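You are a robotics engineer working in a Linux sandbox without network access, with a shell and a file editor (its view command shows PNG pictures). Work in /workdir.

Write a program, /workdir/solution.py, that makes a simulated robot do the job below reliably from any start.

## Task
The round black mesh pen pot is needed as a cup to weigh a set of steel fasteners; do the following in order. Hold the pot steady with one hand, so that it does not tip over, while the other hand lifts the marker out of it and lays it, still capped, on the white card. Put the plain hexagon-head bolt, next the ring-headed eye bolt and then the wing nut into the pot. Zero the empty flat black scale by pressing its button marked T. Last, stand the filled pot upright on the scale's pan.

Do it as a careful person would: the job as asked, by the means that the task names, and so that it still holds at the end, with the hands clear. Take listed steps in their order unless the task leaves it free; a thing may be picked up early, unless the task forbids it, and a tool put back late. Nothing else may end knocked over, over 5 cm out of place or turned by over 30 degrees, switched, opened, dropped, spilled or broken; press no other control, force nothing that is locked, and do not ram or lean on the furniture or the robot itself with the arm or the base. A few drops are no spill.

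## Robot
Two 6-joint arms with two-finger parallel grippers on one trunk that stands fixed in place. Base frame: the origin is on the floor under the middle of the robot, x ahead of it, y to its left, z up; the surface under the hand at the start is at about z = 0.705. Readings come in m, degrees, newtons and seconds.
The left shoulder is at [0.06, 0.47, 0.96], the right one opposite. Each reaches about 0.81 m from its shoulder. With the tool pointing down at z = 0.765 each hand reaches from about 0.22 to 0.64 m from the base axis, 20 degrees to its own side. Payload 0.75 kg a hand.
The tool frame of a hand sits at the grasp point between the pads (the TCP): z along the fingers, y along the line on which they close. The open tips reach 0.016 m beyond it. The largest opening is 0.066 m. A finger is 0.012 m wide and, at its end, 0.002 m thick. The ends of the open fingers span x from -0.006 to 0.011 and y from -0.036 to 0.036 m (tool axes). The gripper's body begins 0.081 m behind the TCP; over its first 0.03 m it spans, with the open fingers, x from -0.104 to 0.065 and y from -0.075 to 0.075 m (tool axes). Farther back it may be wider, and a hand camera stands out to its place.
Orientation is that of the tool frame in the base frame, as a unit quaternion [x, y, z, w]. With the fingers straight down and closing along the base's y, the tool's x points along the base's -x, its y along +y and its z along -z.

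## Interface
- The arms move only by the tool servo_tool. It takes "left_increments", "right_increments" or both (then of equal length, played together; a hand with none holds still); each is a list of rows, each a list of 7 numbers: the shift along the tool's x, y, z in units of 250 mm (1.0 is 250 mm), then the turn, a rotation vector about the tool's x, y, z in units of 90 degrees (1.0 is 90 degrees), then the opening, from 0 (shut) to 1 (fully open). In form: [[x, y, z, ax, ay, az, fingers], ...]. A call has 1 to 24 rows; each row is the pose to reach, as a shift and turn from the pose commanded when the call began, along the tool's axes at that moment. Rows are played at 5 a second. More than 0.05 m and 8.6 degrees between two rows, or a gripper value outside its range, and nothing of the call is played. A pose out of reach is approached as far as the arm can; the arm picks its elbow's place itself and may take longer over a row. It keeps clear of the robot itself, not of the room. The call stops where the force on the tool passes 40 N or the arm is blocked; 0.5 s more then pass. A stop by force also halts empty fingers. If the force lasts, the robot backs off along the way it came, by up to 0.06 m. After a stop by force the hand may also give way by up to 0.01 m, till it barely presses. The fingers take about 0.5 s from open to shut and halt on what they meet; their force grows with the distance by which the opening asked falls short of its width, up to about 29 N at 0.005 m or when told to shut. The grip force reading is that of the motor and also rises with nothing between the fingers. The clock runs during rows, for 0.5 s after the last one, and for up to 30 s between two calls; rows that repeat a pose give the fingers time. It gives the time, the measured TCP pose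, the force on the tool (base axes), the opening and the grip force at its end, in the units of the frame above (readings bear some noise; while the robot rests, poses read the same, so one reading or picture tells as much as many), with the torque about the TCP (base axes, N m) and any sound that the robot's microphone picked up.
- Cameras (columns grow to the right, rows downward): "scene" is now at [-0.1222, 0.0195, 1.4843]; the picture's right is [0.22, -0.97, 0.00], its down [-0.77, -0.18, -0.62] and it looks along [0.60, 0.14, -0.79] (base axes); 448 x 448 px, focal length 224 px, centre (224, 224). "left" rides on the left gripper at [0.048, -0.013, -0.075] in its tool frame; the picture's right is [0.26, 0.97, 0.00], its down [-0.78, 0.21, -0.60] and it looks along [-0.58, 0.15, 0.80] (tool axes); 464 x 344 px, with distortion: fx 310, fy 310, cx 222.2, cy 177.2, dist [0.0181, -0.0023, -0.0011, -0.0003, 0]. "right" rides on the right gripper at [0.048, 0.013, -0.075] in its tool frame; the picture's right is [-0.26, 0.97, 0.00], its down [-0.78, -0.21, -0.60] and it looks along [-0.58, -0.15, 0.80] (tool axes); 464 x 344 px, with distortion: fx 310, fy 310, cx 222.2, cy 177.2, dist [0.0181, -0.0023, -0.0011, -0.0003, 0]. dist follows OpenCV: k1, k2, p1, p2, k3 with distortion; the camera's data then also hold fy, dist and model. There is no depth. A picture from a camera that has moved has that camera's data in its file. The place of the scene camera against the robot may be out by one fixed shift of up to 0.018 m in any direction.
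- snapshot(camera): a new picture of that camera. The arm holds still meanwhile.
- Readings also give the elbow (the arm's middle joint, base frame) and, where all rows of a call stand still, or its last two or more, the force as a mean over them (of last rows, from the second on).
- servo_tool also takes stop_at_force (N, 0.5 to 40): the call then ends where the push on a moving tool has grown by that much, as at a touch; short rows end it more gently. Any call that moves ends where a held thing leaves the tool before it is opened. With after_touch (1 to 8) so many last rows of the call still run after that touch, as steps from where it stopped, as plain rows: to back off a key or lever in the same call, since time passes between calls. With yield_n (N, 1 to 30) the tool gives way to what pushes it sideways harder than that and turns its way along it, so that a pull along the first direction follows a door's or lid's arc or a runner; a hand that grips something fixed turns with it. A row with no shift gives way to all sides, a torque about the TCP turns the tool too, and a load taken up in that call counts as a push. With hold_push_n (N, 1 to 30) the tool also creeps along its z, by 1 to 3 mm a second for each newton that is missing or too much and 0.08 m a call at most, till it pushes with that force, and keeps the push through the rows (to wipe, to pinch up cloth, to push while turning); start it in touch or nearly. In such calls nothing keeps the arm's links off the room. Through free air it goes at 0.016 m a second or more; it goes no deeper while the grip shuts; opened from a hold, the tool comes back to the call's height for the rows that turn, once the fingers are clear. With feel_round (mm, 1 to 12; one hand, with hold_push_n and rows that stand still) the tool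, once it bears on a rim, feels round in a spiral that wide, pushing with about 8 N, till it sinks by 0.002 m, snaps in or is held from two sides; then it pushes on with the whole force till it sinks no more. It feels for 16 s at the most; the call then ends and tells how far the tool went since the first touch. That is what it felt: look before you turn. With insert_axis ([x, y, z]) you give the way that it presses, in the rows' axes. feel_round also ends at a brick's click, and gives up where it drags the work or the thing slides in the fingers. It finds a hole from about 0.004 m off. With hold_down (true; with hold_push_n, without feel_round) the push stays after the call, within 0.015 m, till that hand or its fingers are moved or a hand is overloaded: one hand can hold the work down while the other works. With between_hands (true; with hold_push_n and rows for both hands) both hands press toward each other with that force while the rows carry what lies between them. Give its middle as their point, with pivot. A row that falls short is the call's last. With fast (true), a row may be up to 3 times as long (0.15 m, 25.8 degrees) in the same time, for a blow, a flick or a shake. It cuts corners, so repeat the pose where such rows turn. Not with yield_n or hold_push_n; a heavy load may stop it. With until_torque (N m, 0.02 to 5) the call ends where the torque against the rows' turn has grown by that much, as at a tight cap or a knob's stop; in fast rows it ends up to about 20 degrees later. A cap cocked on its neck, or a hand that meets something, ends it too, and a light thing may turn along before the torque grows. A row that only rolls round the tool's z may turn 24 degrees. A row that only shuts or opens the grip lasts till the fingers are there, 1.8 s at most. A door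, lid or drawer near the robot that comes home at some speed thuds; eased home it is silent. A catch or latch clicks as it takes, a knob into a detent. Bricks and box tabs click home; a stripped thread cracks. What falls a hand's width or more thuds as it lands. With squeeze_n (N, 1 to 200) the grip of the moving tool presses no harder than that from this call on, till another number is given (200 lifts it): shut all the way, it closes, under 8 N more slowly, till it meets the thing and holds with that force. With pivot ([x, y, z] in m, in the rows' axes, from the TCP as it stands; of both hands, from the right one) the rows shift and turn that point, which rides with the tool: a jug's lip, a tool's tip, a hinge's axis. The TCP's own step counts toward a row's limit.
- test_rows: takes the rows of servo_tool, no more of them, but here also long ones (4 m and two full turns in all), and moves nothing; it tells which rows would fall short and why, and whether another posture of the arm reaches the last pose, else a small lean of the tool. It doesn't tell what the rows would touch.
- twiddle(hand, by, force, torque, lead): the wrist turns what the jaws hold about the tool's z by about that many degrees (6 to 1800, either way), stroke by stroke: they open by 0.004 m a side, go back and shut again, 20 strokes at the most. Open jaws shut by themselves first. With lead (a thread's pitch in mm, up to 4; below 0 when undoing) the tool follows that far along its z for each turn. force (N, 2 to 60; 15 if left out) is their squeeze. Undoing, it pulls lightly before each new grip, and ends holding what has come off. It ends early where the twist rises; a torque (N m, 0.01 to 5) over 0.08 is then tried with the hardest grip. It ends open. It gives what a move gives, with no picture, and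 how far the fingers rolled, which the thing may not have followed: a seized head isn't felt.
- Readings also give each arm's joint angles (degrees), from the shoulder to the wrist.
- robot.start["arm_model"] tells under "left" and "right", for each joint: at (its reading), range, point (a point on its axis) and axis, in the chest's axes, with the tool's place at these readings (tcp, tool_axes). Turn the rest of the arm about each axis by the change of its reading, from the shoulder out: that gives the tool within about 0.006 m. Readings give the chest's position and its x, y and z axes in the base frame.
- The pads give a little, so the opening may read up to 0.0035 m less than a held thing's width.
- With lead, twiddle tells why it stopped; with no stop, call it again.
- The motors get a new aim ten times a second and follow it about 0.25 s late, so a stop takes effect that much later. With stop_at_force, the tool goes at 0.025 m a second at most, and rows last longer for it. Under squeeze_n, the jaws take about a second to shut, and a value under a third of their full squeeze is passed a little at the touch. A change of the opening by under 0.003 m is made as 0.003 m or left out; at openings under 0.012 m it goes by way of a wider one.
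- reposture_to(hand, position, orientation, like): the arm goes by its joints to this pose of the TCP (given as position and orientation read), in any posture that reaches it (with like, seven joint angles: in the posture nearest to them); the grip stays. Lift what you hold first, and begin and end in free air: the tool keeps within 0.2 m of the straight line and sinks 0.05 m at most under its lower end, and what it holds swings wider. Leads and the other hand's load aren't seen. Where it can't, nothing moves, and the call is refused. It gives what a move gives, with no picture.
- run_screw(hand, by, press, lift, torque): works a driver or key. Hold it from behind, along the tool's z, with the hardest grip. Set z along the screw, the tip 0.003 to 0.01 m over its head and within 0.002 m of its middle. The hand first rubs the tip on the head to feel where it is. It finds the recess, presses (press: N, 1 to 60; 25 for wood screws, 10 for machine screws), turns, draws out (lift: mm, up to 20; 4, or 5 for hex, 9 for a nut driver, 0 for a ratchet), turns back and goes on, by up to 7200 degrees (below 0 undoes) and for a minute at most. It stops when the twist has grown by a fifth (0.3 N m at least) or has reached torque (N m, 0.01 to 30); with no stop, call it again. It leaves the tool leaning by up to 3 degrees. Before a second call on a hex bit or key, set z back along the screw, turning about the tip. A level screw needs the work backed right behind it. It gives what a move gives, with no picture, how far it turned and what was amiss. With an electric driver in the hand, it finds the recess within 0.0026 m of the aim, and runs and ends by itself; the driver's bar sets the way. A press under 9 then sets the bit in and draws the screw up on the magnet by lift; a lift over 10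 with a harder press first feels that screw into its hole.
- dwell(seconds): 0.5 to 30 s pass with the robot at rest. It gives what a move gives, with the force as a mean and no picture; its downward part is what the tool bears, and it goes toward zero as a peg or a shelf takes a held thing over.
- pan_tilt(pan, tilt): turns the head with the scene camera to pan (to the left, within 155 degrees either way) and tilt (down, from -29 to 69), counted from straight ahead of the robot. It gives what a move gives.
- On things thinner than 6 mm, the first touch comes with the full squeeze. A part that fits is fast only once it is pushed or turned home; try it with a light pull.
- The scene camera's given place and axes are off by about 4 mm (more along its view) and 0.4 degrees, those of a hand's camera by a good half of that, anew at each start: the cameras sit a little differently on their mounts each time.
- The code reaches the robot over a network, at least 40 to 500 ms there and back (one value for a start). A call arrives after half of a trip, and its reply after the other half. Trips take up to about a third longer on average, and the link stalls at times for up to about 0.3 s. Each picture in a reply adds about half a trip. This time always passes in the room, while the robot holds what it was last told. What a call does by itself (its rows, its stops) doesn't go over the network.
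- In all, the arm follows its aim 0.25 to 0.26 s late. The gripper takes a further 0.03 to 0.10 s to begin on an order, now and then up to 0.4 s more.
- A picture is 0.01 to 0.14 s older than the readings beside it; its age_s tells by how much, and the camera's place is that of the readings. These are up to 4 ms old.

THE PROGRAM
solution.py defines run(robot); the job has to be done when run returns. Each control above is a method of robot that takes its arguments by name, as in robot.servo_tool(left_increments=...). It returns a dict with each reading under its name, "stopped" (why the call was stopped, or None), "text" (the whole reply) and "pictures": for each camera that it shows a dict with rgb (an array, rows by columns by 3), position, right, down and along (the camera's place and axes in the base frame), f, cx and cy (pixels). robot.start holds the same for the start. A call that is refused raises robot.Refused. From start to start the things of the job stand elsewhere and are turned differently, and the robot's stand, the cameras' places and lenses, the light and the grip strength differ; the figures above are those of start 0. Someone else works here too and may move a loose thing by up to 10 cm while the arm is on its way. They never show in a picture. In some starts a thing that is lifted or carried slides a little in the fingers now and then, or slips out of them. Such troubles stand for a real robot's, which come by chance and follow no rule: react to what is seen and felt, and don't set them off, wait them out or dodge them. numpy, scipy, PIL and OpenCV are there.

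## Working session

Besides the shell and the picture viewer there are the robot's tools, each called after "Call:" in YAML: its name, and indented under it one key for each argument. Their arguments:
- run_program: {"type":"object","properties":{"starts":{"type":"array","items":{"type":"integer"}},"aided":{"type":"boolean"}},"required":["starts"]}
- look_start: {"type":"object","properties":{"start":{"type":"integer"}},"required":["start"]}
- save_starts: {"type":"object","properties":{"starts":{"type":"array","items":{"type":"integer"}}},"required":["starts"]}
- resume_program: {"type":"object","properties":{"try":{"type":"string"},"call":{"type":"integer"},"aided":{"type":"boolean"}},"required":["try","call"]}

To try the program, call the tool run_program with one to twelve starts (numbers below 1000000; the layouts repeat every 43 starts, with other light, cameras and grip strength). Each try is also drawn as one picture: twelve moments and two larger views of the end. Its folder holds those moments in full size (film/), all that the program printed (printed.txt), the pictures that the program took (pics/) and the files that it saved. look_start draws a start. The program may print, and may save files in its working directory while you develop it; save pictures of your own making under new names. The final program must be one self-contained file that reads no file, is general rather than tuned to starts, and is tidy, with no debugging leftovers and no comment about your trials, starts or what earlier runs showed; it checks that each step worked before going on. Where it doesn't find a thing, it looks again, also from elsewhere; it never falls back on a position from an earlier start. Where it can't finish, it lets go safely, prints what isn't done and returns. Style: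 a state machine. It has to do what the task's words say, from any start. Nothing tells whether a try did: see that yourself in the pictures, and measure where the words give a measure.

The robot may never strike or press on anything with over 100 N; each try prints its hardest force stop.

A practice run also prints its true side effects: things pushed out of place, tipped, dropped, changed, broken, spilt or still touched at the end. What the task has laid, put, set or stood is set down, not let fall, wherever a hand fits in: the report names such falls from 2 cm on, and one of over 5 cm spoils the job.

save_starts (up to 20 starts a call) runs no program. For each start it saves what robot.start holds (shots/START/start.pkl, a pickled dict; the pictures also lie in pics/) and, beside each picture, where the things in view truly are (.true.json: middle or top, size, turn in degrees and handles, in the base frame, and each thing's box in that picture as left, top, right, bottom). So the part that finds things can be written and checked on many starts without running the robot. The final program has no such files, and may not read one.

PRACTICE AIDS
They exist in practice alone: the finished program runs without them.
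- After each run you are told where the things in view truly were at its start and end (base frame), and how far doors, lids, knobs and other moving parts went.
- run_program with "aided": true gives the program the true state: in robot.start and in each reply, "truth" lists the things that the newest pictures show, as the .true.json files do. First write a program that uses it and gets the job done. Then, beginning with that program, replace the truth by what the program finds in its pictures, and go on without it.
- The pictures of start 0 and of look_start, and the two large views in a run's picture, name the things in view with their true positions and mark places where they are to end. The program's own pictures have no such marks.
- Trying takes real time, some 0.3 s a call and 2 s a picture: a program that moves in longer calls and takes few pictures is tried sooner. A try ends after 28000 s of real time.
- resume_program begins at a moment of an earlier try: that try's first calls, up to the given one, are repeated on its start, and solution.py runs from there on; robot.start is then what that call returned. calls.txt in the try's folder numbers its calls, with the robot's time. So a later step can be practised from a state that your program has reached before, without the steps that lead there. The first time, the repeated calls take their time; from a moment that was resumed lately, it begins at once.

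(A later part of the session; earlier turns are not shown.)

```bash
cd /workdir; cat parts/p5b*
```

```text
# ---------------------------------------------------------------------------------------------
# Planning: each plan is the cheapest of many candidate postures that are in reach and clear
# ---------------------------------------------------------------------------------------------

class Setback(Exception):
    """A step did not work; the state machine decides how to go on."""


class NoWay(Setback):
    """No plan was found."""


Plan = namedtuple("Plan", "cost side p R")   # a tool pose for one hand

OPEN_SIGHT = np.array([-0.006, 0, 0.02])  # toward where a camera sees best, in tool axes, with the fingers open
FULL_SIGHT = np.array([0.022, 0, 0.02])   # and with something between them
JOINT_WEIGHT = np.array([2, 2, 2, 0.7, 1, 0.5])
NO_LOAD = np.zeros((0, 3))
ABOVE = 0.08 * UP                      # from where a hand comes straight down on its work


def travel(a, b):
    return np.linalg.norm((a - b) * JOINT_WEIGHT, axis=-1)


class Space:
    """What one arm has to keep clear of. Its fingers, though nothing else, may meet what is `touched`."""

    def __init__(self, arm, obstacles, clutter, touched=()):
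        self.side, self.stops = arm.side, arm.stops
        self.obstacles, self.clutter, self.touched = list(obstacles), clutter, list(touched)

    def cost(self, p, R, opening, base=0.0, load=NO_LOAD, room=0.025, keep=400):
        """The base cost plus how cramped each pose is; infinite where it is impossible or not among the best."""
        q = inverse(self.side, p, R)
        margin = joint_margin(q)
        strain = 2 * shortfall(margin, 12 * DEG) + shortfall(q[:, 2] - JOINT_LOW[2], STRETCHED - JOINT_LOW[2])
        strain += sum(8 * shortfall(travel(q, stop), 0.8) for stop in self.stops)
        cost = np.where(margin > 0, base + strain, np.inf)
        order = np.argsort(cost)[:np.isfinite(cost).sum()]
        result = np.full(len(q), np.inf)
        for chosen in np.array_split(order, len(order) // keep + 1) if len(order) else []:
            if result.min() + 1 < cost[chosen[0]]:
                break
            body = arm_gap(self.side, q[chosen], BODY_POINTS, self.obstacles + self.touched)
            fingers = gap(place(p[chosen], R[chosen], np.vstack([finger_points(opening), load])), self.obstacles)
            crowded = self.clutter(place(p[chosen], R[chosen], hand_points(opening))).min(-1)
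            cramp = 8 * shortfall(body, room) + 8 * shortfall(fingers, room / 2) + 3 * shortfall(crowded, 0.025)
            result[chosen] = np.where((body > room / 3) & (fingers > room / 10), cost[chosen] + cramp, np.inf)
        return result

    def best(self, p, R, cost, what):
        if not np.isfinite(cost).any():
            raise NoWay(f"the {self.side} hand has no way to {what}")
        i = cost.argmin()
        return Plan(cost[i], self.side, p[i], R[i])


def reach_cost(side, p, R):
    """The cost of a pose in free air, by its joints alone."""
    margin = joint_margin(inverse(side, p, R))
    return np.where(margin > 0, shortfall(margin, 10 * DEG), np.inf)


def look_poses(side, target, distances, leans, sight):
    """Tool poses in which a hand's camera sees the target, and the directions from it to the camera."""
    distance, lean, azimuth, roll = choices(distances, np.multiply(leans, DEG), np.arange(0, 360, 30) * DEG,
                                            np.arange(0, 360, 20) * DEG)
    back = np.cos(lean)[:, None] * UP + np.sin(lean)[:, None] * heading(azimuth)
    R = tool_frame(-back, heading(roll)) @ tool_frame(sight - CAMERA_AT[side], np.eye(3)[1]).T
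    p = target + distance[:, None] * back - R @ CAMERA_AT[side]
    usable = np.isfinite(reach_cost(side, p, R)) & ((lean > 0) | (azimuth == 0))
    return p[usable], R[usable], back[usable]


def parking(side):
    return inverse(side, np.array([0.3, 0.44 * np.sign(SHOULDER[side][1]), 1.05]), tool_frame([0.15, 0, -1], np.eye(3)[1]))


def plan_survey_look(arm, space, target, used):
    """A safe posture for looking at the target that differs most from those already used."""
    p, R, _ = look_poses(arm.side, target, (0.3, 0.38), (0, 20, 35, 45), OPEN_SIGHT)
    q = inverse(arm.side, p, R)
    safe = (arm_gap(arm.side, q, arm.points(), space.obstacles) > 0.04) & (np.abs(q[:, 3]) < 80 * DEG) & (p[:, 0] < 0.6)
    safe &= q[:, 2] > STRETCHED
    novelty = np.min([travel(q, other) for other in used], 0) if used else 0
    return space.best(p, R, np.where(safe, 0.2 * travel(q, arm.q) - novelty, np.inf), "look")


def plan_look(arm, space, target, radius, distances, screens, shunned=()):
    """A pose from which the camera sees all within radius of the target, past the screening obstacles,
    as steeply as may be and not from the shunned directions."""
    p, R, back = look_poses(arm.side, target, distances, (0, 12, 24, 34, 44), FULL_SIGHT if arm.held else OPEN_SIGHT)
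    if not len(p):
        raise NoWay(f"the {arm.side} hand cannot get near enough to look")
    eye, aims = p + R @ CAMERA_AT[arm.side], np.vstack([target, target + ring(radius, 0.0, 4)[0]])
    rays = aims[:, None] + np.linspace(0.04, 1, 17)[:, None] * (eye[:, None] - aims)[:, :, None]
    base = (0.25 * travel(inverse(arm.side, p, R), arm.q) + 6 * (1 - back[:, 2])
            + 4 * np.linalg.norm(eye - target, axis=-1) + 2 * (gap(rays, screens) < 0.008).sum(-1)
            + 0.4 * (space.clutter(rays).min(-1) < 0).sum(-1))
    for direction in shunned:
        base += 6 * shortfall(np.linalg.norm(back - direction, axis=-1), 40 * DEG)
    return space.best(p, R, space.cost(p, R, max(arm.order, arm.width), base, arm.load, room=0.06), "look")


RAISED = ((0, 0), (7, 0), (16, 0), (28, 0), (35, 25))   # degrees at the shoulder and at the elbow


def plan_route(arm, goal, space, wanted=0.035):
    """Postures through which the arm gets to the goal: straight, or raised or drawn in on the way."""
    start, points, obstacles = arm.q, arm.points(), space.obstacles + space.touched
    end_gaps = arm_gap(arm.side, np.array([start, goal]), points, obstacles)

    def waypoints(q):
        p, R = forward(arm.side, q)
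        inward = unit((SHOULDER[arm.side] - p) * (1, 1, 0))
        drawn_in = inverse(arm.side, p + np.array([-0.07 * R[:, 2], 0.09 * inward + 0.02 * UP]), R)
        raised = q + np.array([(0, -up, bend, 0, 0, 0) for up, bend in RAISED]) * DEG
        return np.clip([*raised, *drawn_in], JOINT_LOW, JOINT_HIGH)

    paths = np.array([(start, first, last, goal) for first in waypoints(start) for last in waypoints(goal)])
    lengths = travel(paths[:, 1:], paths[:, :-1])
    best, best_cost = None, np.inf
    for path, length in sorted(zip(paths, lengths), key=lambda pair: pair[1].sum()):
        if length.sum() >= best_cost:
            break
        fine = np.vstack([np.linspace(a, b, 2 + int(n / 0.06)) for a, b, n in zip(path, path[1:], length)])
        p, R = forward(arm.side, fine)
        needed = np.minimum(wanted, np.min(end_gaps + 0.3 * np.linalg.norm(p[:, None] - p[[0, -1]], axis=-1), 1))
        lack = np.max(needed - arm_gap(arm.side, fine, points, obstacles))
        cost = length.sum() + 300 * max(lack - 0.003, 0) + 3 * shortfall(space.clutter(place(p, R, points)).min(), 0.03)
        if lack < 0.02 and cost < best_cost:
            best, best_cost = path[1:], cost
    if best is None:
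        raise NoWay(f"the {arm.side} arm has no clear way")
    return best


# How each thing that lies on the table is gripped: where along it, its height and thickness there, the
# opening to come with, the best pitch (wrist toward its x), and how far askew the fingers may shut on it.
Grip = namedtuple("Grip", "spot height thickness opening pitch skew")
GRIPS = {"bolt": Grip(0.012, 0.006, 0.010, 0.028, 30 * DEG, 30 * DEG),
         "eye bolt": Grip(0.020, 0.004, 0.008, 0.026, 33 * DEG, 30 * DEG),
         "wing nut": Grip(0.0, 0.005, 0.012, 0.030, 0.0, 45 * DEG),
         "marker": Grip(0.0, 0.009, 0.018, 0.038, 0.0, 15 * DEG)}
HOVER = 0.035
RELEASE = 0.008   # by how much the fingers open in the pot


def grip_plans(space, thing):
    """The best ways to grip a thing that lies on the table with the fingertips, each with another pitch."""
    grip = GRIPS[thing.name]
    pitch, roll, skew, facing = choices(np.arange(-44, 45, 11) * DEG, np.arange(-36, 37, 6) * DEG,
                                        np.linspace(-grip.skew, grip.skew, 7), (-1, 1))
    along = heading(thing.yaw + skew)
    R = spin(roll[:, None] * along) @ tool_frame(-np.cos(pitch)[:, None] * UP - np.sin(pitch)[:, None] * along,
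                                                 facing[:, None] * np.cross(UP, along))
    ends = finger_corners(grip.thickness)[:, 0].reshape(-1, 3) - FINGER_END
    end_height = -place(np.zeros(3), R, ends)[..., 2].min(-1)
    # With the head behind the fingers the grip is nearer to it, so that more of the shank goes ahead.
    end = thing.point(0, 0, grip.height) + np.outer(np.minimum(grip.spot, np.where(pitch < 0, 0.008, 1)), thing.axes[:, 0])
    p = end + ((end_height - grip.height) / R[:, 2, 2])[:, None] * R[..., 2] - R @ FINGER_END
    base = (np.abs(pitch - grip.pitch) / (60 * DEG) + (pitch / (42 * DEG)) ** 6 + (skew / grip.skew) ** 2
            + (roll / (grip.thickness * 1500 * DEG)) ** 2 + reach_cost(space.side, p + ABOVE, R))
    cost = space.cost(p, R, grip.opening, base)
    best = [np.where(pitch == value, cost, np.inf).argmin() for value in np.unique(pitch[np.isfinite(cost)])]
    return sorted((Plan(cost[i], space.side, p[i], R[i]) for i in best), key=lambda plan: plan.cost)


def held_points(thing, p, R):
    """Where a fastener's corners are in the tool frame, once the fingers have shut on it and lined it up."""
    along = unit(np.cross(R[:, 1], UP))
    along *= np.sign(along @ heading(thing.yaw))
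    spot = (p + R @ FINGER_END - thing.p) @ heading(thing.yaw)
    middle = thing.p + spot * (heading(thing.yaw) - along)
    points = (place(middle, np.stack([along, np.cross(UP, along), UP], -1), np.vstack(SHAPES[thing.name])) - p) @ R
    return points - (0, (points[:, 1].min() + points[:, 1].max()) / 2, 0)


def letting_go(load, width):
    """The opening at which all of the load that lies behind the fingertips can fall past them."""
    return max(width + RELEASE, 2 * np.abs(load[load[:, 2] < TIP - 0.01, 1]).max(initial=0) + RELEASE / 2)


def plan_insertion(space, pot, load, width):
    """The pose that brings the load deepest into the pot, with the fingers free to let go of it."""
    opening = letting_go(load, width)
    R = pointing_down(*choices(np.arange(0, 360, 20) * DEG, np.arange(1, 66, 9) * DEG,
                               np.arange(0, 360, 20) * DEG))
    R = R[np.isfinite(reach_cost(space.side, pot.p + POT_HEIGHT * UP, R))]
    middle, points = (load.min(0) + load.max(0)) / 2, np.vstack([load, finger_points(opening)])
    poses = []
    for share in (0.0, 0.4, 0.7, 0.85, 1.0):
        anchor = share * middle + (1 - share) * np.array([0, 0, -0.012])
        around = place(np.zeros(3), R, points - anchor)
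        radius = level_distance(around)
        level = np.where(np.abs(radius - POT_RADIUS + 0.002) < 0.0065, POT_HEIGHT + 0.005, 0.03)
        level[:, :len(load)] = 0.025
        height = (level - around[..., 2]).max(1)
        play = POT_INSIDE - radius[:, :len(load)].max(1)
        fall = height + R[:, 2] @ (middle - anchor)
        base = 40 * fall + 5 * shortfall(play, 0.014) + 3 * shortfall(POT_HEIGHT - fall, 0.03)
        poses.append((pot.p + height[:, None] * UP - R @ anchor, R, np.where(play > 0.002, base, np.inf)))
    p, R, base = (np.concatenate(column) for column in zip(*poses))
    base = base + reach_cost(space.side, p + 0.11 * UP, R)
    return space.best(p, R, space.cost(p, R, opening, base, room=0.02), "reach into the pot")


def plan_press(space, scale):
    yaw, lean, azimuth = choices(np.arange(0, 360, 20) * DEG, np.array([1, 12, 24, 34]) * DEG, np.arange(0, 360, 30) * DEG)
    R = pointing_down(yaw, lean, azimuth)
    p = scale.point(*BUTTON_AT, BUTTON_HEIGHT) + 0.005 * np.sin(lean)[:, None] * UP - R @ FINGER_END
    base = (lean / (15 * DEG)) ** 2 + 0.3 * np.abs(inverse(space.side, p, R)[:, 5]) + reach_cost(space.side, p + ABOVE, R)
    return space.best(p, R, space.cost(p, R, 0.0, base), "reach the button")


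PINCH_OPENING = 0.028
POT_TRAVEL = TABLE + 0.046   # the level on which the pot is carried


def pinch_poses(space, pot, depth, most_tilt):
    """Poses with one finger in the pot and one outside, their tips that deep; with their costs."""
    bearing, tilt, facing = choices(np.arange(0, 360, 12) * DEG, np.linspace(-most_tilt, most_tilt, 13), (-1, 1))
    outward, onward = heading(bearing), heading(bearing + np.pi / 2)
    R = tool_frame(np.sin(tilt)[:, None] * onward - np.cos(tilt)[:, None] * UP, facing[:, None] * outward)
    # The stretch of the flat finger that meets the round wall is centred on the pinch's bearing.
    z = np.linspace(TIP, -0.04, 57)
    edges = np.vstack([np.c_[np.interp(-z, -FINGER[:, 0], FINGER[:, k]), 0 * z, z] for k in (1, 2)]) - FINGER_END
    edges = place(np.zeros(3), R, edges)
    ahead = np.where(edges[..., 2] < depth, dot(edges, onward[:, None]), np.nan)
    low, high = np.nanmin(ahead, 1), np.nanmax(ahead, 1)
    radius = (POT_RADIUS + np.sqrt(POT_INSIDE ** 2 - np.minimum((high - low) / 2, 0.03) ** 2)) / 2
    p = (pot.p + radius[:, None] * outward - ((low + high) / 2)[:, None] * onward + (POT_HEIGHT - depth) * UP
         - R @ FINGER_END)
    base = (tilt / (28 * DEG)) ** 2 + reach_cost(space.side, p + ABOVE, R)
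    return p, R, space.cost(p, R, PINCH_OPENING, base, keep=1000)


Carry = namedtuple("Carry", "cost pinch setting foot")   # the poses at both ends, and the pot's new place


def plan_carry(space, pot, goal):
    """The best pinch and the pose with which one hand stands the pot at the goal, or very near it."""
    p, R, cost = pinch_poses(space, pot, 0.022, 48 * DEG)
    space.best(p, R, cost, "pinch the pot")
    p, R, cost = (values[np.isfinite(cost)] for values in (p, R, cost))
    yaw, nearer = choices(np.arange(-75, 76, 15) * DEG, (0.0, 0.015))
    feet = goal + nearer[:, None] * unit((SHOULDER[space.side] - goal) * (1, 1, 0))

    def carried(share, lift):
        swivel = turn(2, share * yaw)
        return pot.p + share * (feet - pot.p) + lift * UP + apply(swivel, (p - pot.p)[:, None]), swivel @ R[:, None]

    base = (yaw / (60 * DEG)) ** 2 + 30 * nearer + reach_cost(space.side, *carried(1, 0))
    base += sum(reach_cost(space.side, *carried(share, 0.06)) for share in (0.33, 0.66, 1))
    rows, way = np.arange(len(p)), base.argmin(1)
    end_p, end_R = (values[rows, way] for values in carried(1, 0))
    cost = space.cost(end_p, end_R, PINCH_OPENING, cost + base[rows, way], keep=1000)
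    setting, i = space.best(end_p, end_R, cost, "carry the pot there"), cost.argmin()
    return Carry(cost[i], Plan(cost[i], space.side, p[i], R[i]), setting, feet[way[i]])


MARKER_OPENING = 0.042
MARKER_PAD = np.array([0.003, 0.0, 0.009])   # where the marker's axis crosses the pads
MARKER_HOLD = 0.016                          # and how far that is from the cap's end


def marker_lift(marker):
    """The move that takes the marker out of the pot: steeper than its axis, so that it leaves the rim."""
    return 0.125 * unit(marker.axis + 0.6 * UP)


def held_marker(marker, p, R):
    """Where the marker's corners are in the tool frame, once the fingers have shut on its cap and lined it up."""
    axis = unit(marker.axis @ R * (1, 0, 1))
    return Marker((marker.point(MARKER_HOLD) - p) @ R * (1, 0, 1) + MARKER_HOLD * axis, axis, marker.score).corners()


def laying_poses(space, card, load):
    """Poses that lay the marker, whose corners in the tool frame are the load, on the card; with costs."""
    middle = load.mean(0)
    axis = np.linalg.svd(load - middle, full_matrices=False)[2][0]
    skew, half, roll = choices(np.arange(-45, 46, 15) * DEG, (0, np.pi), np.arange(-36, 37, 12) * DEG)
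    along = heading(card.yaw + skew + half)
    R = spin(roll[:, None] * along) @ tool_frame(along, UP) @ tool_frame(axis, -UP).T
    p = card.p + (CARD_HEIGHT + MARKER_RADIUS) * UP - R @ middle
    base = (skew / (22 * DEG)) ** 2 + (roll / (22 * DEG)) ** 2 + reach_cost(space.side, p + ABOVE, R)
    return p, R, space.cost(p, R, 0.036, base)


Takings = namedtuple("Takings", "side cost p R")   # rows of poses: before the grip, grip, half up, up, card


def plan_takings(space, table_space, marker, card):
    """Ways to take the marker by its cap and lay it on the card."""
    angle, bearing, facing = choices(np.arange(45, 96, 10) * DEG, np.arange(0, 360, 12) * DEG, (-1, 1))
    aside = heading(bearing) @ tool_frame(marker.axis, np.eye(3)[1]).T
    z = -np.cos(angle)[:, None] * marker.axis - np.sin(angle)[:, None] * aside
    R = tool_frame(z, facing[:, None] * np.cross(marker.axis, aside))
    p, lift = marker.point(MARKER_HOLD) - R @ MARKER_PAD, marker_lift(marker)
    path = np.stack([p - 0.05 * z + 0.015 * UP, p, p + lift / 2, p + lift], 1)
    base = ((angle - 75 * DEG) / (35 * DEG)) ** 2 + 1.5 * (1 + z[:, 2])
    cost = base + reach_cost(space.side, path[:, 2:], R[:, None]).sum(1)
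    for k in (0, 1):
        cost = space.cost(path[:, k], R, MARKER_OPENING, cost, keep=1000)
    options, layings = [], {}
    for i in np.argsort(cost)[:min(np.isfinite(cost).sum(), 60)]:
        if (angle[i], facing[i]) not in layings:
            layings[angle[i], facing[i]] = laying_poses(table_space, card, (marker.corners() - p[i]) @ R[i])
        lay_p, lay_R, lay_cost = layings[angle[i], facing[i]]
        other_way = dot(lay_R[..., 0], lay_R[lay_cost.argmin(), :, 0]) < 0
        for k in {lay_cost.argmin(), np.where(other_way, lay_cost, np.inf).argmin()}:
            if np.isfinite(lay_cost[k]):
                options.append((cost[i] + lay_cost[k], np.vstack([path[i], lay_p[k]]), [R[i]] * 4 + [lay_R[k]]))
    if not options:
        raise NoWay(f"the {space.side} hand has no way to take the marker to the card")
    return Takings(space.side, *map(np.array, zip(*options)))


def costs_beside(takings, holder, below=np.inf):
    """The costs of the takings next to the arm that holds the pot; those not below the limit are left out."""
    hopeful, cost = takings.cost < below, np.full(len(takings.cost), np.inf)
    if hopeful.any():
        q = inverse(takings.side, takings.p[hopeful], takings.R[hopeful])
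        room = arm_gap(takings.side, q, hand_points(MARKER_OPENING), holder).min(1)
        cost[hopeful] = np.where(room > 0.01, takings.cost[hopeful] + 10 * shortfall(room, 0.035), np.inf)
    return cost


def plan_hold(space, pot, marker, takings):
    """The pinch that steadies the pot and leaves the most room for the marker and the hand that takes it."""
    p, R, cost = pinch_poses(space, pot, 0.015, 60 * DEG)
    rising = [marker.moved(share * marker_lift(marker)).obstacle() for share in (0, 0.3, 0.6, 1)]
    cost = cost + 8 * shortfall(gap(place(p, R, hand_points(0.01)), rising), 0.025)
    total = np.full(len(p), np.inf)
    for i in np.argsort(cost)[:np.isfinite(cost).sum()]:
        holder = arm_obstacles(space.side, inverse(space.side, p[i], R[i]), 0.01)
        total[i] = cost[i] + costs_beside(takings, holder, total.min() - cost[i]).min()
    return space.best(p, R, total, "hold the pot beside the other hand")


def cheapest(planner, options):
    """The cheapest of the plans that the planner makes for the options."""
    plans, trouble = [], NoWay("there is nothing to choose from")
    for option in options:
        try:
            plans.append(planner(option))
        except NoWay as setback:
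            trouble = setback
    if not plans:
        raise trouble
    return min(plans, key=lambda plan: plan.cost)
```

```bash
cd /workdir; cat parts/p6* parts/p7*
```

```text
# ---------------------------------------------------------------------------------------------
# Moving
# ---------------------------------------------------------------------------------------------

STEP = 0.003
GENTLE_SQUEEZE, FULL_SQUEEZE = 6, 200
GRIP_WIDTHS = {"pot": (0.001, 0.015), "marker": (0.012, 0.024), "bolt": (0.005, 0.021), "eye bolt": (0.003, 0.012),
               "wing nut": (0.001, 0.022)}


class Arm:
    """One arm, moved in true coordinates: readings are corrected by the learnt joint offsets.

    The soft joints rest off their command. That difference (the lead) is kept through a move and
    trimmed by the readings afterwards.
    """

    def __init__(self, body, side):
        self.body, self.side = body, side
        self.camera = Camera(side)
        self.command = self.read_pose()
        self.order = self.width        # the opening that was last asked for
        self.held = None               # the name of what the fingers hold
        self.load = NO_LOAD            # and its corners, in the tool frame
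        self.rest = None               # a pose in which that thing would stand or lie safely
        self.way_out = None            # a pose in free air that the hand can slide back to
        self.stops = []                # postures in which the arm has been stopped; plans avoid them

    def reading(self, name):
        return self.body.readings[f"{self.side}_{name}"]

    def read_pose(self):
        return np.array(self.reading("position")), Rotation.from_quat(self.reading("orientation")).as_matrix()

    @property
    def width(self):
        return float(self.reading("width"))

    @property
    def offsets(self):
        return self.camera.errors[:6]

    @property
    def q(self):
        return inverse(self.side, *self.read_pose()) + self.offsets

    @property
    def pose(self):
        return forward(self.side, self.q)

    @property
    def lead(self):
        return inverse(self.side, *self.command) + self.offsets - self.q

    def points(self):
        return np.vstack([hand_points(max(self.width, self.order)), self.load])

    def obstacles(self):
        return arm_obstacles(self.side, self.q, self.width)

    def play(self, path, speed, rest=2, patience=2, **options):
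        """Command the joint angles of a path, in rows of at most `speed` metres.

        A stretched arm goes slowly, and more slowly still once its own friction has stopped it.
        """
        corners = [inverse(self.side, *self.command)] + [q - self.offsets for q in path]
        fine = np.vstack(corners[:1] + [np.linspace(a, b, 2 + int(np.abs(b - a).max() / (0.25 * DEG)))[1:]
                                        for a, b in zip(corners, corners[1:])])
        fine[:, 2] = np.maximum(fine[:, 2], UPPER_BEND + 8 * DEG)
        p, R = forward(self.side, fine)
        effort = np.cumsum(np.max([np.linalg.norm(np.diff(p, axis=0), axis=1) / speed,
                                   Rotation.from_matrix(flip(R[:-1]) @ R[1:]).magnitude() / (7.5 * DEG),
                                   np.abs(np.diff(np.minimum(fine[:, 2], STRETCHED))) / ((0.5 + patience) * DEG)], 0))
        marks = np.linspace(0, effort[-1], int(effort[-1]) + 2)[1:]
        rows = list(np.minimum(np.searchsorted(effort, marks), len(effort) - 1) + 1) + [-1] * rest
        while rows:
            batch, rows = rows[:24], rows[24:]
            p0, R0 = self.command
            increments = [[*map(float, (p[i] - p0) @ R0 / 0.25), *map(float, spin_of(R0.T @ R[i]) / (90 * DEG)),
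                           float(np.clip(self.order / FULL_OPENING, 0, 1))] for i in batch]
            reply = self.body.call("servo_tool", **{f"{self.side}_increments": increments}, **options)
            self.command = p[batch[-1]], R[batch[-1]]
            if reply["stopped"] or f"{self.side} hand out of reach" in reply["text"]:
                self.command = self.read_pose()
                reason = reply["stopped"] or "out of reach"
                if not patience or "force" not in reason or self.q[2] > STRETCHED:
                    self.stops += [self.q] * ("held thing" not in reason)
                    raise Setback(f"the {self.side} arm has stopped: {reason}")
                ahead = fine[travel(fine + self.offsets, self.q).argmin():] + self.offsets
                return self.play(ahead, speed / 2, rest, patience - 1, **options)

    def lead_toward(self, q):
        """The lead for a move to q: the shoulder starts only once its slack is taken up."""
        lead, change = self.lead, q[1] - self.q[1]
        if change > 0.1 * DEG:
            lead[1] = max(lead[1], 0.3 * DEG)
        elif change < -0.1 * DEG:
            lead[1] = min(lead[1], -1.2 * DEG)
        return lead

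    def swing(self, path):
        """Move by the joints through the given postures."""
        self.play([q - (0, 0.5 * DEG, 0, 0, 0, 0) for q in path], 0.035)

    def slide(self, p, R, speed=0.015, within=0.003, tries=3):
        """Move in a straight line, then trim until the hand is within that distance."""
        p0, R0 = self.pose
        t = np.linspace(0, 1, 9)[1:, None]
        path = inverse(self.side, p0 + t * (p - p0), R0 @ spin(t * spin_of(R0.T @ R)))
        goal = path[-1]
        if np.abs(np.diff(np.vstack([self.q, path]), axis=0)).max() > 40 * DEG:
            raise Setback(f"the {self.side} wrist cannot follow a straight line here")
        self.play(path + self.lead_toward(goal), speed)
        for _ in range(tries):
            if np.linalg.norm(self.pose[0] - p) < within:
                break
            self.play([self.q + 0.8 * (goal - self.q) + self.lead_toward(goal)], speed)

    def lower(self, p, R, above=0.008, below=0.008, press=0.001, until=None):
        """Come down in small steps onto something that is expected in this pose, and rest on it.

        The command is left `press` lower than where the hand came to bear. A sound may end the move
        sooner. Gives the height of the hand over that pose.
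        """
        self.slide(p + above * UP, R, speed=0.01, tries=1)
        stalls, free_lead = 0, self.lead
        for _ in range(int((above + below) / STEP) + 6):
            height = self.pose[0][2] - p[2]
            if height < -below:
                break
            self.slide(p + (height - STEP) * UP, R, tries=0)
            if until and self.body.heard(until):
                return self.pose[0][2] - p[2]
            if height - (self.pose[0][2] - p[2]) > STEP / 3:
                stalls, free_lead = 0, self.lead
            elif (stalls := stalls + 1) > (height > STEP):
                self.play([inverse(self.side, self.pose[0] - press * UP, R) + free_lead], 0.01, rest=1)
                return self.pose[0][2] - p[2]
        raise Setback(f"the {self.side} hand met nothing where it came down")

    def push_down(self, depth):
        p, R = forward(self.side, self.q + self.lead)
        self.play([inverse(self.side, p - depth * UP, R)], 0.01, rest=1)

    def rise(self):
        """Go back to free air."""
        if self.way_out:
            way_out, self.way_out = self.way_out, None
            self.slide(*way_out, within=0.015, tries=2)

    def set_fingers(self, opening, **options):
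        self.order = float(np.clip(opening, 0, FULL_OPENING))
        self.play([self.q + self.lead], 0.01, rest=3, **options)

    def grip(self, name, squeezes=(FULL_SQUEEZE,)):
        """Shut the fingers on a thing, with one squeeze after the other. Their width then has to fit it."""
        opening = self.order
        for squeeze in squeezes:
            self.set_fingers(0, squeeze_n=squeeze)
        if not self.fits(name):
            self.set_fingers(opening)
            raise Setback(f"the {self.side} hand did not get hold of the {name}")
        self.held, self.rest = name, self.pose

    def fits(self, name):
        return GRIP_WIDTHS[name][0] < self.width < GRIP_WIDTHS[name][1]

    def check_hold(self):
        if not self.fits(self.held):
            raise Setback(f"the {self.held} has slipped out of the {self.side} hand")

    def release(self, wider):
        self.held, self.load = None, NO_LOAD
        self.set_fingers(self.width + wider, squeeze_n=FULL_SQUEEZE)


class Body:
    """The robot with its latest readings."""

    def __init__(self, robot):
        self.robot = robot
        self.readings = dict(robot.start)
        self.sounds = []
        self.arms = {side: Arm(self, side) for side in SIDES}
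        self.cameras = {"scene": Camera("scene"), **{side: arm.camera for side, arm in self.arms.items()}}

    def call(self, control, **arguments):
        reply = getattr(self.robot, control)(**arguments)
        self.readings.update(reply)
        self.sounds += [line for line in reply["text"].splitlines() if line.startswith("heard")]
        return reply

    def look(self, name):
        return View(self.cameras[name], self.call("snapshot", camera=name)["pictures"][name], self.arms)

    def heard(self, sound):
        return any(sound in line for line in self.sounds)

    def other(self, arm):
        return self.arms[SIDES[1 - SIDES.index(arm.side)]]


# ---------------------------------------------------------------------------------------------
# The robot at the table: moves that keep clear of what is known, and looks that add to it
# ---------------------------------------------------------------------------------------------

# How each thing is looked at: the height aimed at, the radius to be seen and the camera's distances.
LOOKS = {"scale": (0.018, 0.11, (0.32, 0.38)), "card": (0.0, 0.07, (0.24, 0.29)), "pot": (0.09, 0.05, (0.19, 0.24, 0.29)),
         "close": (0.005, 0.035, (0.19, 0.23)), "wide": (0.005, 0.08, (0.30, 0.36))}
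STANDING_SCORE, LYING_SCORE = 0.15, 0.3   # from which the marker counts as found in the pot and on the table
RIM_SCORE = 0.55                          # and the pot on the scale


class Worker:
    def __init__(self, robot):
        self.body, self.bench = Body(robot), Bench()
        self.arms = self.body.arms
        self.things = self.bench.things
        self.doubted = set()   # things that have to be looked for before they are used
        self.misses = Counter()   # of grips, by thing and hand
        self.alarms = {}       # where things were expected and not seen, in the present step

    def holding(self, name):
        return next((arm for arm in self.arms.values() if arm.held == name), None)

    def free_arms(self, target):
        """The arms that hold nothing, the nearest first."""
        nearest = [self.arms[SIDES[i]] for i in np.argsort(shoulder_distances(target))]
        return [arm for arm in nearest if not arm.held]

    def space(self, arm, *touching):
        """What an arm has to keep clear of in a job for which the other one is parked, unless that is in use."""
        other = self.body.other(arm)
        obstacles = [DECK, *arm_obstacles(other.side, other.q if other.held else parking(other.side), other.width),
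                     *self.bench.obstacles(touching)]
        touched = [self.bench.obstacle("pot")] if "pot" in touching else []
        (touched if "table" in touching else obstacles).append(table_top)
        return Space(arm, obstacles, self.bench.clutter, touched)

    def route(self, arm, goal):
        arm.rise()
        obstacles = [DECK, table_top, *self.body.other(arm).obstacles(), *self.bench.obstacles()]
        arm.swing(plan_route(arm, goal, Space(arm, obstacles, self.bench.clutter)))

    def park(self, arm, loaded=False):
        if (not arm.held or loaded and arm.held != "pot") and travel(arm.q, parking(arm.side)) > 0.4:
            self.route(arm, parking(arm.side))

    def go(self, arm, p, R):
        self.park(self.body.other(arm))
        self.route(arm, inverse(arm.side, p, R))

    def approach(self, plan, hover, opening=None, above=ABOVE):
        """Bring a hand straight down to that height over its planned pose. Gives the arm."""
        arm = self.arms[plan.side]
        arm.rise()
        arm.order = arm.order if opening is None else opening
        self.go(arm, plan.p + above, plan.R)
        arm.way_out = plan.p + above, plan.R
        arm.slide(plan.p + hover * UP, plan.R)
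        return arm

    # Looking

    def look_at(self, target, kind, arms=None, shunned=()):
        """Take a picture of a place with the first of the arms that can get there."""
        height, radius, distances = LOOKS[kind]
        target = np.r_[target[:2], min(target[2], TABLE + SCALE_HEIGHT) + height]
        for arm in arms or self.free_arms(target):
            arm.rise()
            arm.order = arm.order if arm.held else FULL_OPENING
            screens = self.space(arm, *[kind, "marker"] * (kind == "pot"), "scale", *FASTENERS, "table").obstacles
            barred = list(shunned)
            for _ in range(3):
                with suppress(NoWay):
                    plan = plan_look(arm, self.space(arm), target, radius, distances, screens, barred)
                    barred.append(unit(plan.p + plan.R @ CAMERA_AT[arm.side] - target))
                    self.go(arm, plan.p, plan.R)
                    return self.body.look(arm.side)
        raise NoWay("no hand can get near enough to look")

    def update(self, view, name, reach=0.16):
        """Take a thing's place from a picture. Gives the sighting, if there is one."""
        known = self.things.get(name)
        sighting = sight(view, name, known, reach)
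        if sighting:
            self.things[name] = sighting.thing
            if name == "scale" and known and not sighting.shows_display:
                sighting.thing.yaw += np.pi * round((known.yaw - sighting.thing.yaw) / np.pi)
            if name == "pot" and known and self.bench.marker:
                self.bench.marker = self.bench.marker.moved(sighting.thing.p - known.p)
        return sighting

    def locate(self, name, arms=None, shunned=()):
        """Look for the scale, the card or the pot from one side after the other. Gives its sighting.

        After two looks in vain the arms clear the scene camera's view, and what that shows will do.
        """
        shunned = list(shunned)
        for attempt in range(5):
            for arm in self.arms.values() if attempt == 2 else ():
                self.park(arm, loaded=True)
            afar = None
            if attempt or name not in self.things:
                afar = self.update(self.body.look("scene"), name, 1.0 if attempt > 1 else 0.16)
            known, sighting = self.things.get(name), None
            target = known.p if known else self.bench.next_to_search(self.things["pot"].p, 0.25)
            with suppress(NoWay):
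                view = self.look_at(target, name if known and attempt != 3 else "wide", arms, shunned)
                sighting = self.update(view, name)
                self.bench.take_in(view)
                if not sighting or sighting.thing.shift_from(known or sighting.thing) < 0.02:
                    shunned.append(unit(view.pose()[0] - target))
            sighting = sighting or (afar if attempt > 1 else None)
            if sighting and (name != "scale" or sighting.shows_display or attempt > 2):
                self.doubted.discard(name)
                return sighting
        raise Setback(f"the {name} cannot be found")

    def known(self, name, arms=None):
        """The scale, the card or the pot; it is looked for first if its place is in doubt."""
        if name in self.doubted or name not in self.things:
            self.locate(name, arms)
        return self.things[name]

    def confirm(self, arm, name, spot=(0, 0)):
        """Check from where the hand is that a thing has stayed in place.

        Gives how far from its expected place the hand sees that spot of it.
        """
        expected = self.things[name]
        own = Sighting(self.body.look(arm.side), expected)
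        if own.agrees(expected) and own.firmness > 2:
            return own.thing.point(*spot) - expected.point(*spot)
        if not own.agrees(expected) and not Sighting(self.body.look("scene"), expected).agrees(expected):
            self.raise_alarm(name)
        return np.zeros(3)

    def raise_alarm(self, name):
        """Have a thing looked for anew, unless that has been done and it was found in this very place."""
        if name not in self.alarms or self.alarms[name].shift_from(self.things[name]) > 0.008:
            self.alarms[name] = self.things[name]
            self.doubted.add(name)
            raise Setback(f"the {name} is not seen in its place")

    def study_marker(self, arms):
        """Look at the pot from two sides for the marker in it. Gives the pictures."""
        views, shunned = [], [self.bench.marker.axis] if self.bench.marker else []
        while len(views) < 2:
            pot = self.things["pot"]
            if self.holding("pot"):
                sighting = Sighting(self.look_at(pot.p, "pot", arms, shunned), pot)
                self.things["pot"] = sighting.thing if sighting.agrees(pot) else pot
            else:
                sighting = self.locate("pot", arms, shunned)
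                views = views if sighting.thing.shift_from(pot) < 0.01 or len(shunned) > 3 else []
            views.append(sighting.view)
            shunned.append(unit(sighting.view.pose()[0] - pot.point(0, 0, POT_HEIGHT)))
        return views

    def search_marker(self, centre, looks):
        """Look for the marker on the table, ever farther from a place. Tells whether two looks in a row agreed."""
        self.things.pop("marker", None)
        self.bench.doubt(centre, 0.45)
        last = None
        while last or looks > 0:
            looks -= 1
            try:
                view = self.look_at(last.p, "card") if last else self.look_at(self.bench.next_to_search(centre, 0.12), "wide")
            except NoWay:
                last = None
                continue
            marker = marker_lying(view, last and last.p)
            if last and marker.score >= LYING_SCORE and marker.shift_from(last) < 0.015:
                self.things["marker"], self.bench.marker = marker, None
                return True
            self.bench.take_in(view)
            last = marker if marker.score >= LYING_SCORE and looks > -2 else None
        return False

    def search(self, name, centre, radius, looks=18):
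        """Look for a fastener, first where there are clues to it, till it is seen well from close by."""
        visited, sides = [], []
        for attempt in range(looks):
            clue = self.bench.clue(name, visited, 0.5 if attempt % 3 == 2 else 0.8, centre, radius)
            target = clue.p if clue else self.bench.next_to_search(centre, radius)
            shunned = [side for place, side in zip(visited, sides) if np.linalg.norm(place - target) < 0.04]
            visited.append(target)
            try:
                view = self.look_at(target, "close" if clue else "wide", shunned=shunned)
            except NoWay:
                sides.append(UP)
                continue
            sides.append(unit(view.pose()[0] - target))
            found = self.bench.take_in(view).get(name)
            if found and view.pixel_size(found.p) < 0.0009:
                return found
            if clue and clue.name == name and clue.score >= SURE and not attempt:
                centre, radius = clue.p, 0.12
                self.bench.doubt(centre, 0.13)
        raise Setback(f"the {name} cannot be found")

    # Handling

    def pinch(self, plan, squeezes):
        """Take the pot by its wall. Gives the arm."""
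        arm = self.approach(plan, 0.05, PINCH_OPENING)
        shift = self.confirm(arm, "pot")
        arm.slide(plan.p + shift + 0.03 * UP, plan.R, within=0.002)
        arm.slide(plan.p + shift, plan.R, speed=0.008, within=0.002)
        arm.grip("pot", squeezes)
        return arm

    def see_again(self, arm, thing):
        """Check from just above a thing that it still lies there. Gives its place as seen from there."""
        if thing.name == "marker":
            self.confirm(arm, "marker")
            return thing
        view = self.body.look(arm.side)
        seen = Oddness(view, Grid.around(thing.p, 0.1, 0.001), self.bench.hidden(view)).follow(thing) or thing
        if seen.score < 0.5 or seen.shift_from(thing) > 0.012:
            self.raise_alarm(thing.name)
            return thing
        return seen

    def pick(self, plan, thing):
        """Take a thing that lies on the table with the fingertips, and lift it."""
        grip = GRIPS[thing.name]
        arm = self.approach(plan, HOVER, grip.opening)
        seen = self.see_again(arm, thing)
        p = plan.p + seen.p - thing.p
        self.misses[thing.name, arm.side] += 1
        # A hand that leans sideways meets the table early with its lower finger, so it shuts in two stages.
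        roll = abs(plan.R[2, 1])
        for opening, above in ((grip.opening, 0.008), (grip.thickness + 0.007, 0.0))[:1 + (roll > 0.15)]:
            if opening != arm.order:
                arm.set_fingers(opening)
            if arm.lower(p + (opening - grip.thickness) / 2 * roll * UP, plan.R, above) > 0.007:
                raise Setback(f"the {arm.side} hand met something over the {thing.name}")
        arm.grip(thing.name)
        arm.load = held_points(seen, p, plan.R)
        self.bench.forget(thing, thing.name)
        arm.rise()
        arm.check_hold()
        self.misses[thing.name, arm.side] -= 1

    def set_down(self, arm, p, R):
        """Lower what the hand holds till it bears in this pose, let go of it and rise.

        What can roll is let go with the fingertips clear of the table, and they leave it slowly.
        """
        arm.lower(p, R, above=0.014, below=0.014, press=-0.004)
        if arm.held != "pot":
            arm.slide(arm.pose[0] + 0.002 * UP, R, speed=0.003, tries=0)
        arm.check_hold()
        arm.release(0.016)
        arm.slide(arm.pose[0] + 0.016 * UP, R, speed=0.003, tries=0)
        arm.rise()

    def put_back(self, arm):
        """Free a hand safely: what it holds is set down where it was taken or was meant to lie."""
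        p, R = arm.rest
        if arm.held == "pot" and not len(arm.load):
            arm.release(0.016)
            arm.rise()
            self.doubted.add("pot")
            return
        if arm.held == "pot":
            arm.slide(p + (POT_TRAVEL - self.things["pot"].p[2]) * UP, R, speed=0.012)
            arm.way_out = p + ABOVE, R
        else:
            self.approach(Plan(0, arm.side, p, R), HOVER)
        self.set_down(arm, p, R)

    def carry_pot(self, carry, onto=None):
        """Stand the pot in another place: on the table, or on the thing that is named."""
        arm = self.pinch(carry.pinch, (GENTLE_SQUEEZE, FULL_SQUEEZE))
        p, R = arm.rest
        pot = self.things["pot"]
        arm.load, arm.way_out = (rod(pot.p, pot.p + POT_HEIGHT * UP, POT_RADIUS, 16) - p) @ R, None
        self.doubted.add("pot")
        arm.slide(p + (POT_TRAVEL - pot.p[2]) * UP, R, speed=0.008, within=0.005)
        arm.check_hold()
        p, R = carry.setting.p, carry.setting.R
        arm.slide(p + (POT_TRAVEL - carry.foot[2]) * UP, R, speed=0.012)
        arm.check_hold()
        if onto:
            self.confirm(arm, onto)
        arm.way_out = p + ABOVE, R
        self.set_down(arm, p, R)
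        self.things["pot"] = Thing("pot", carry.foot, 0.0, level=carry.foot[2])
```

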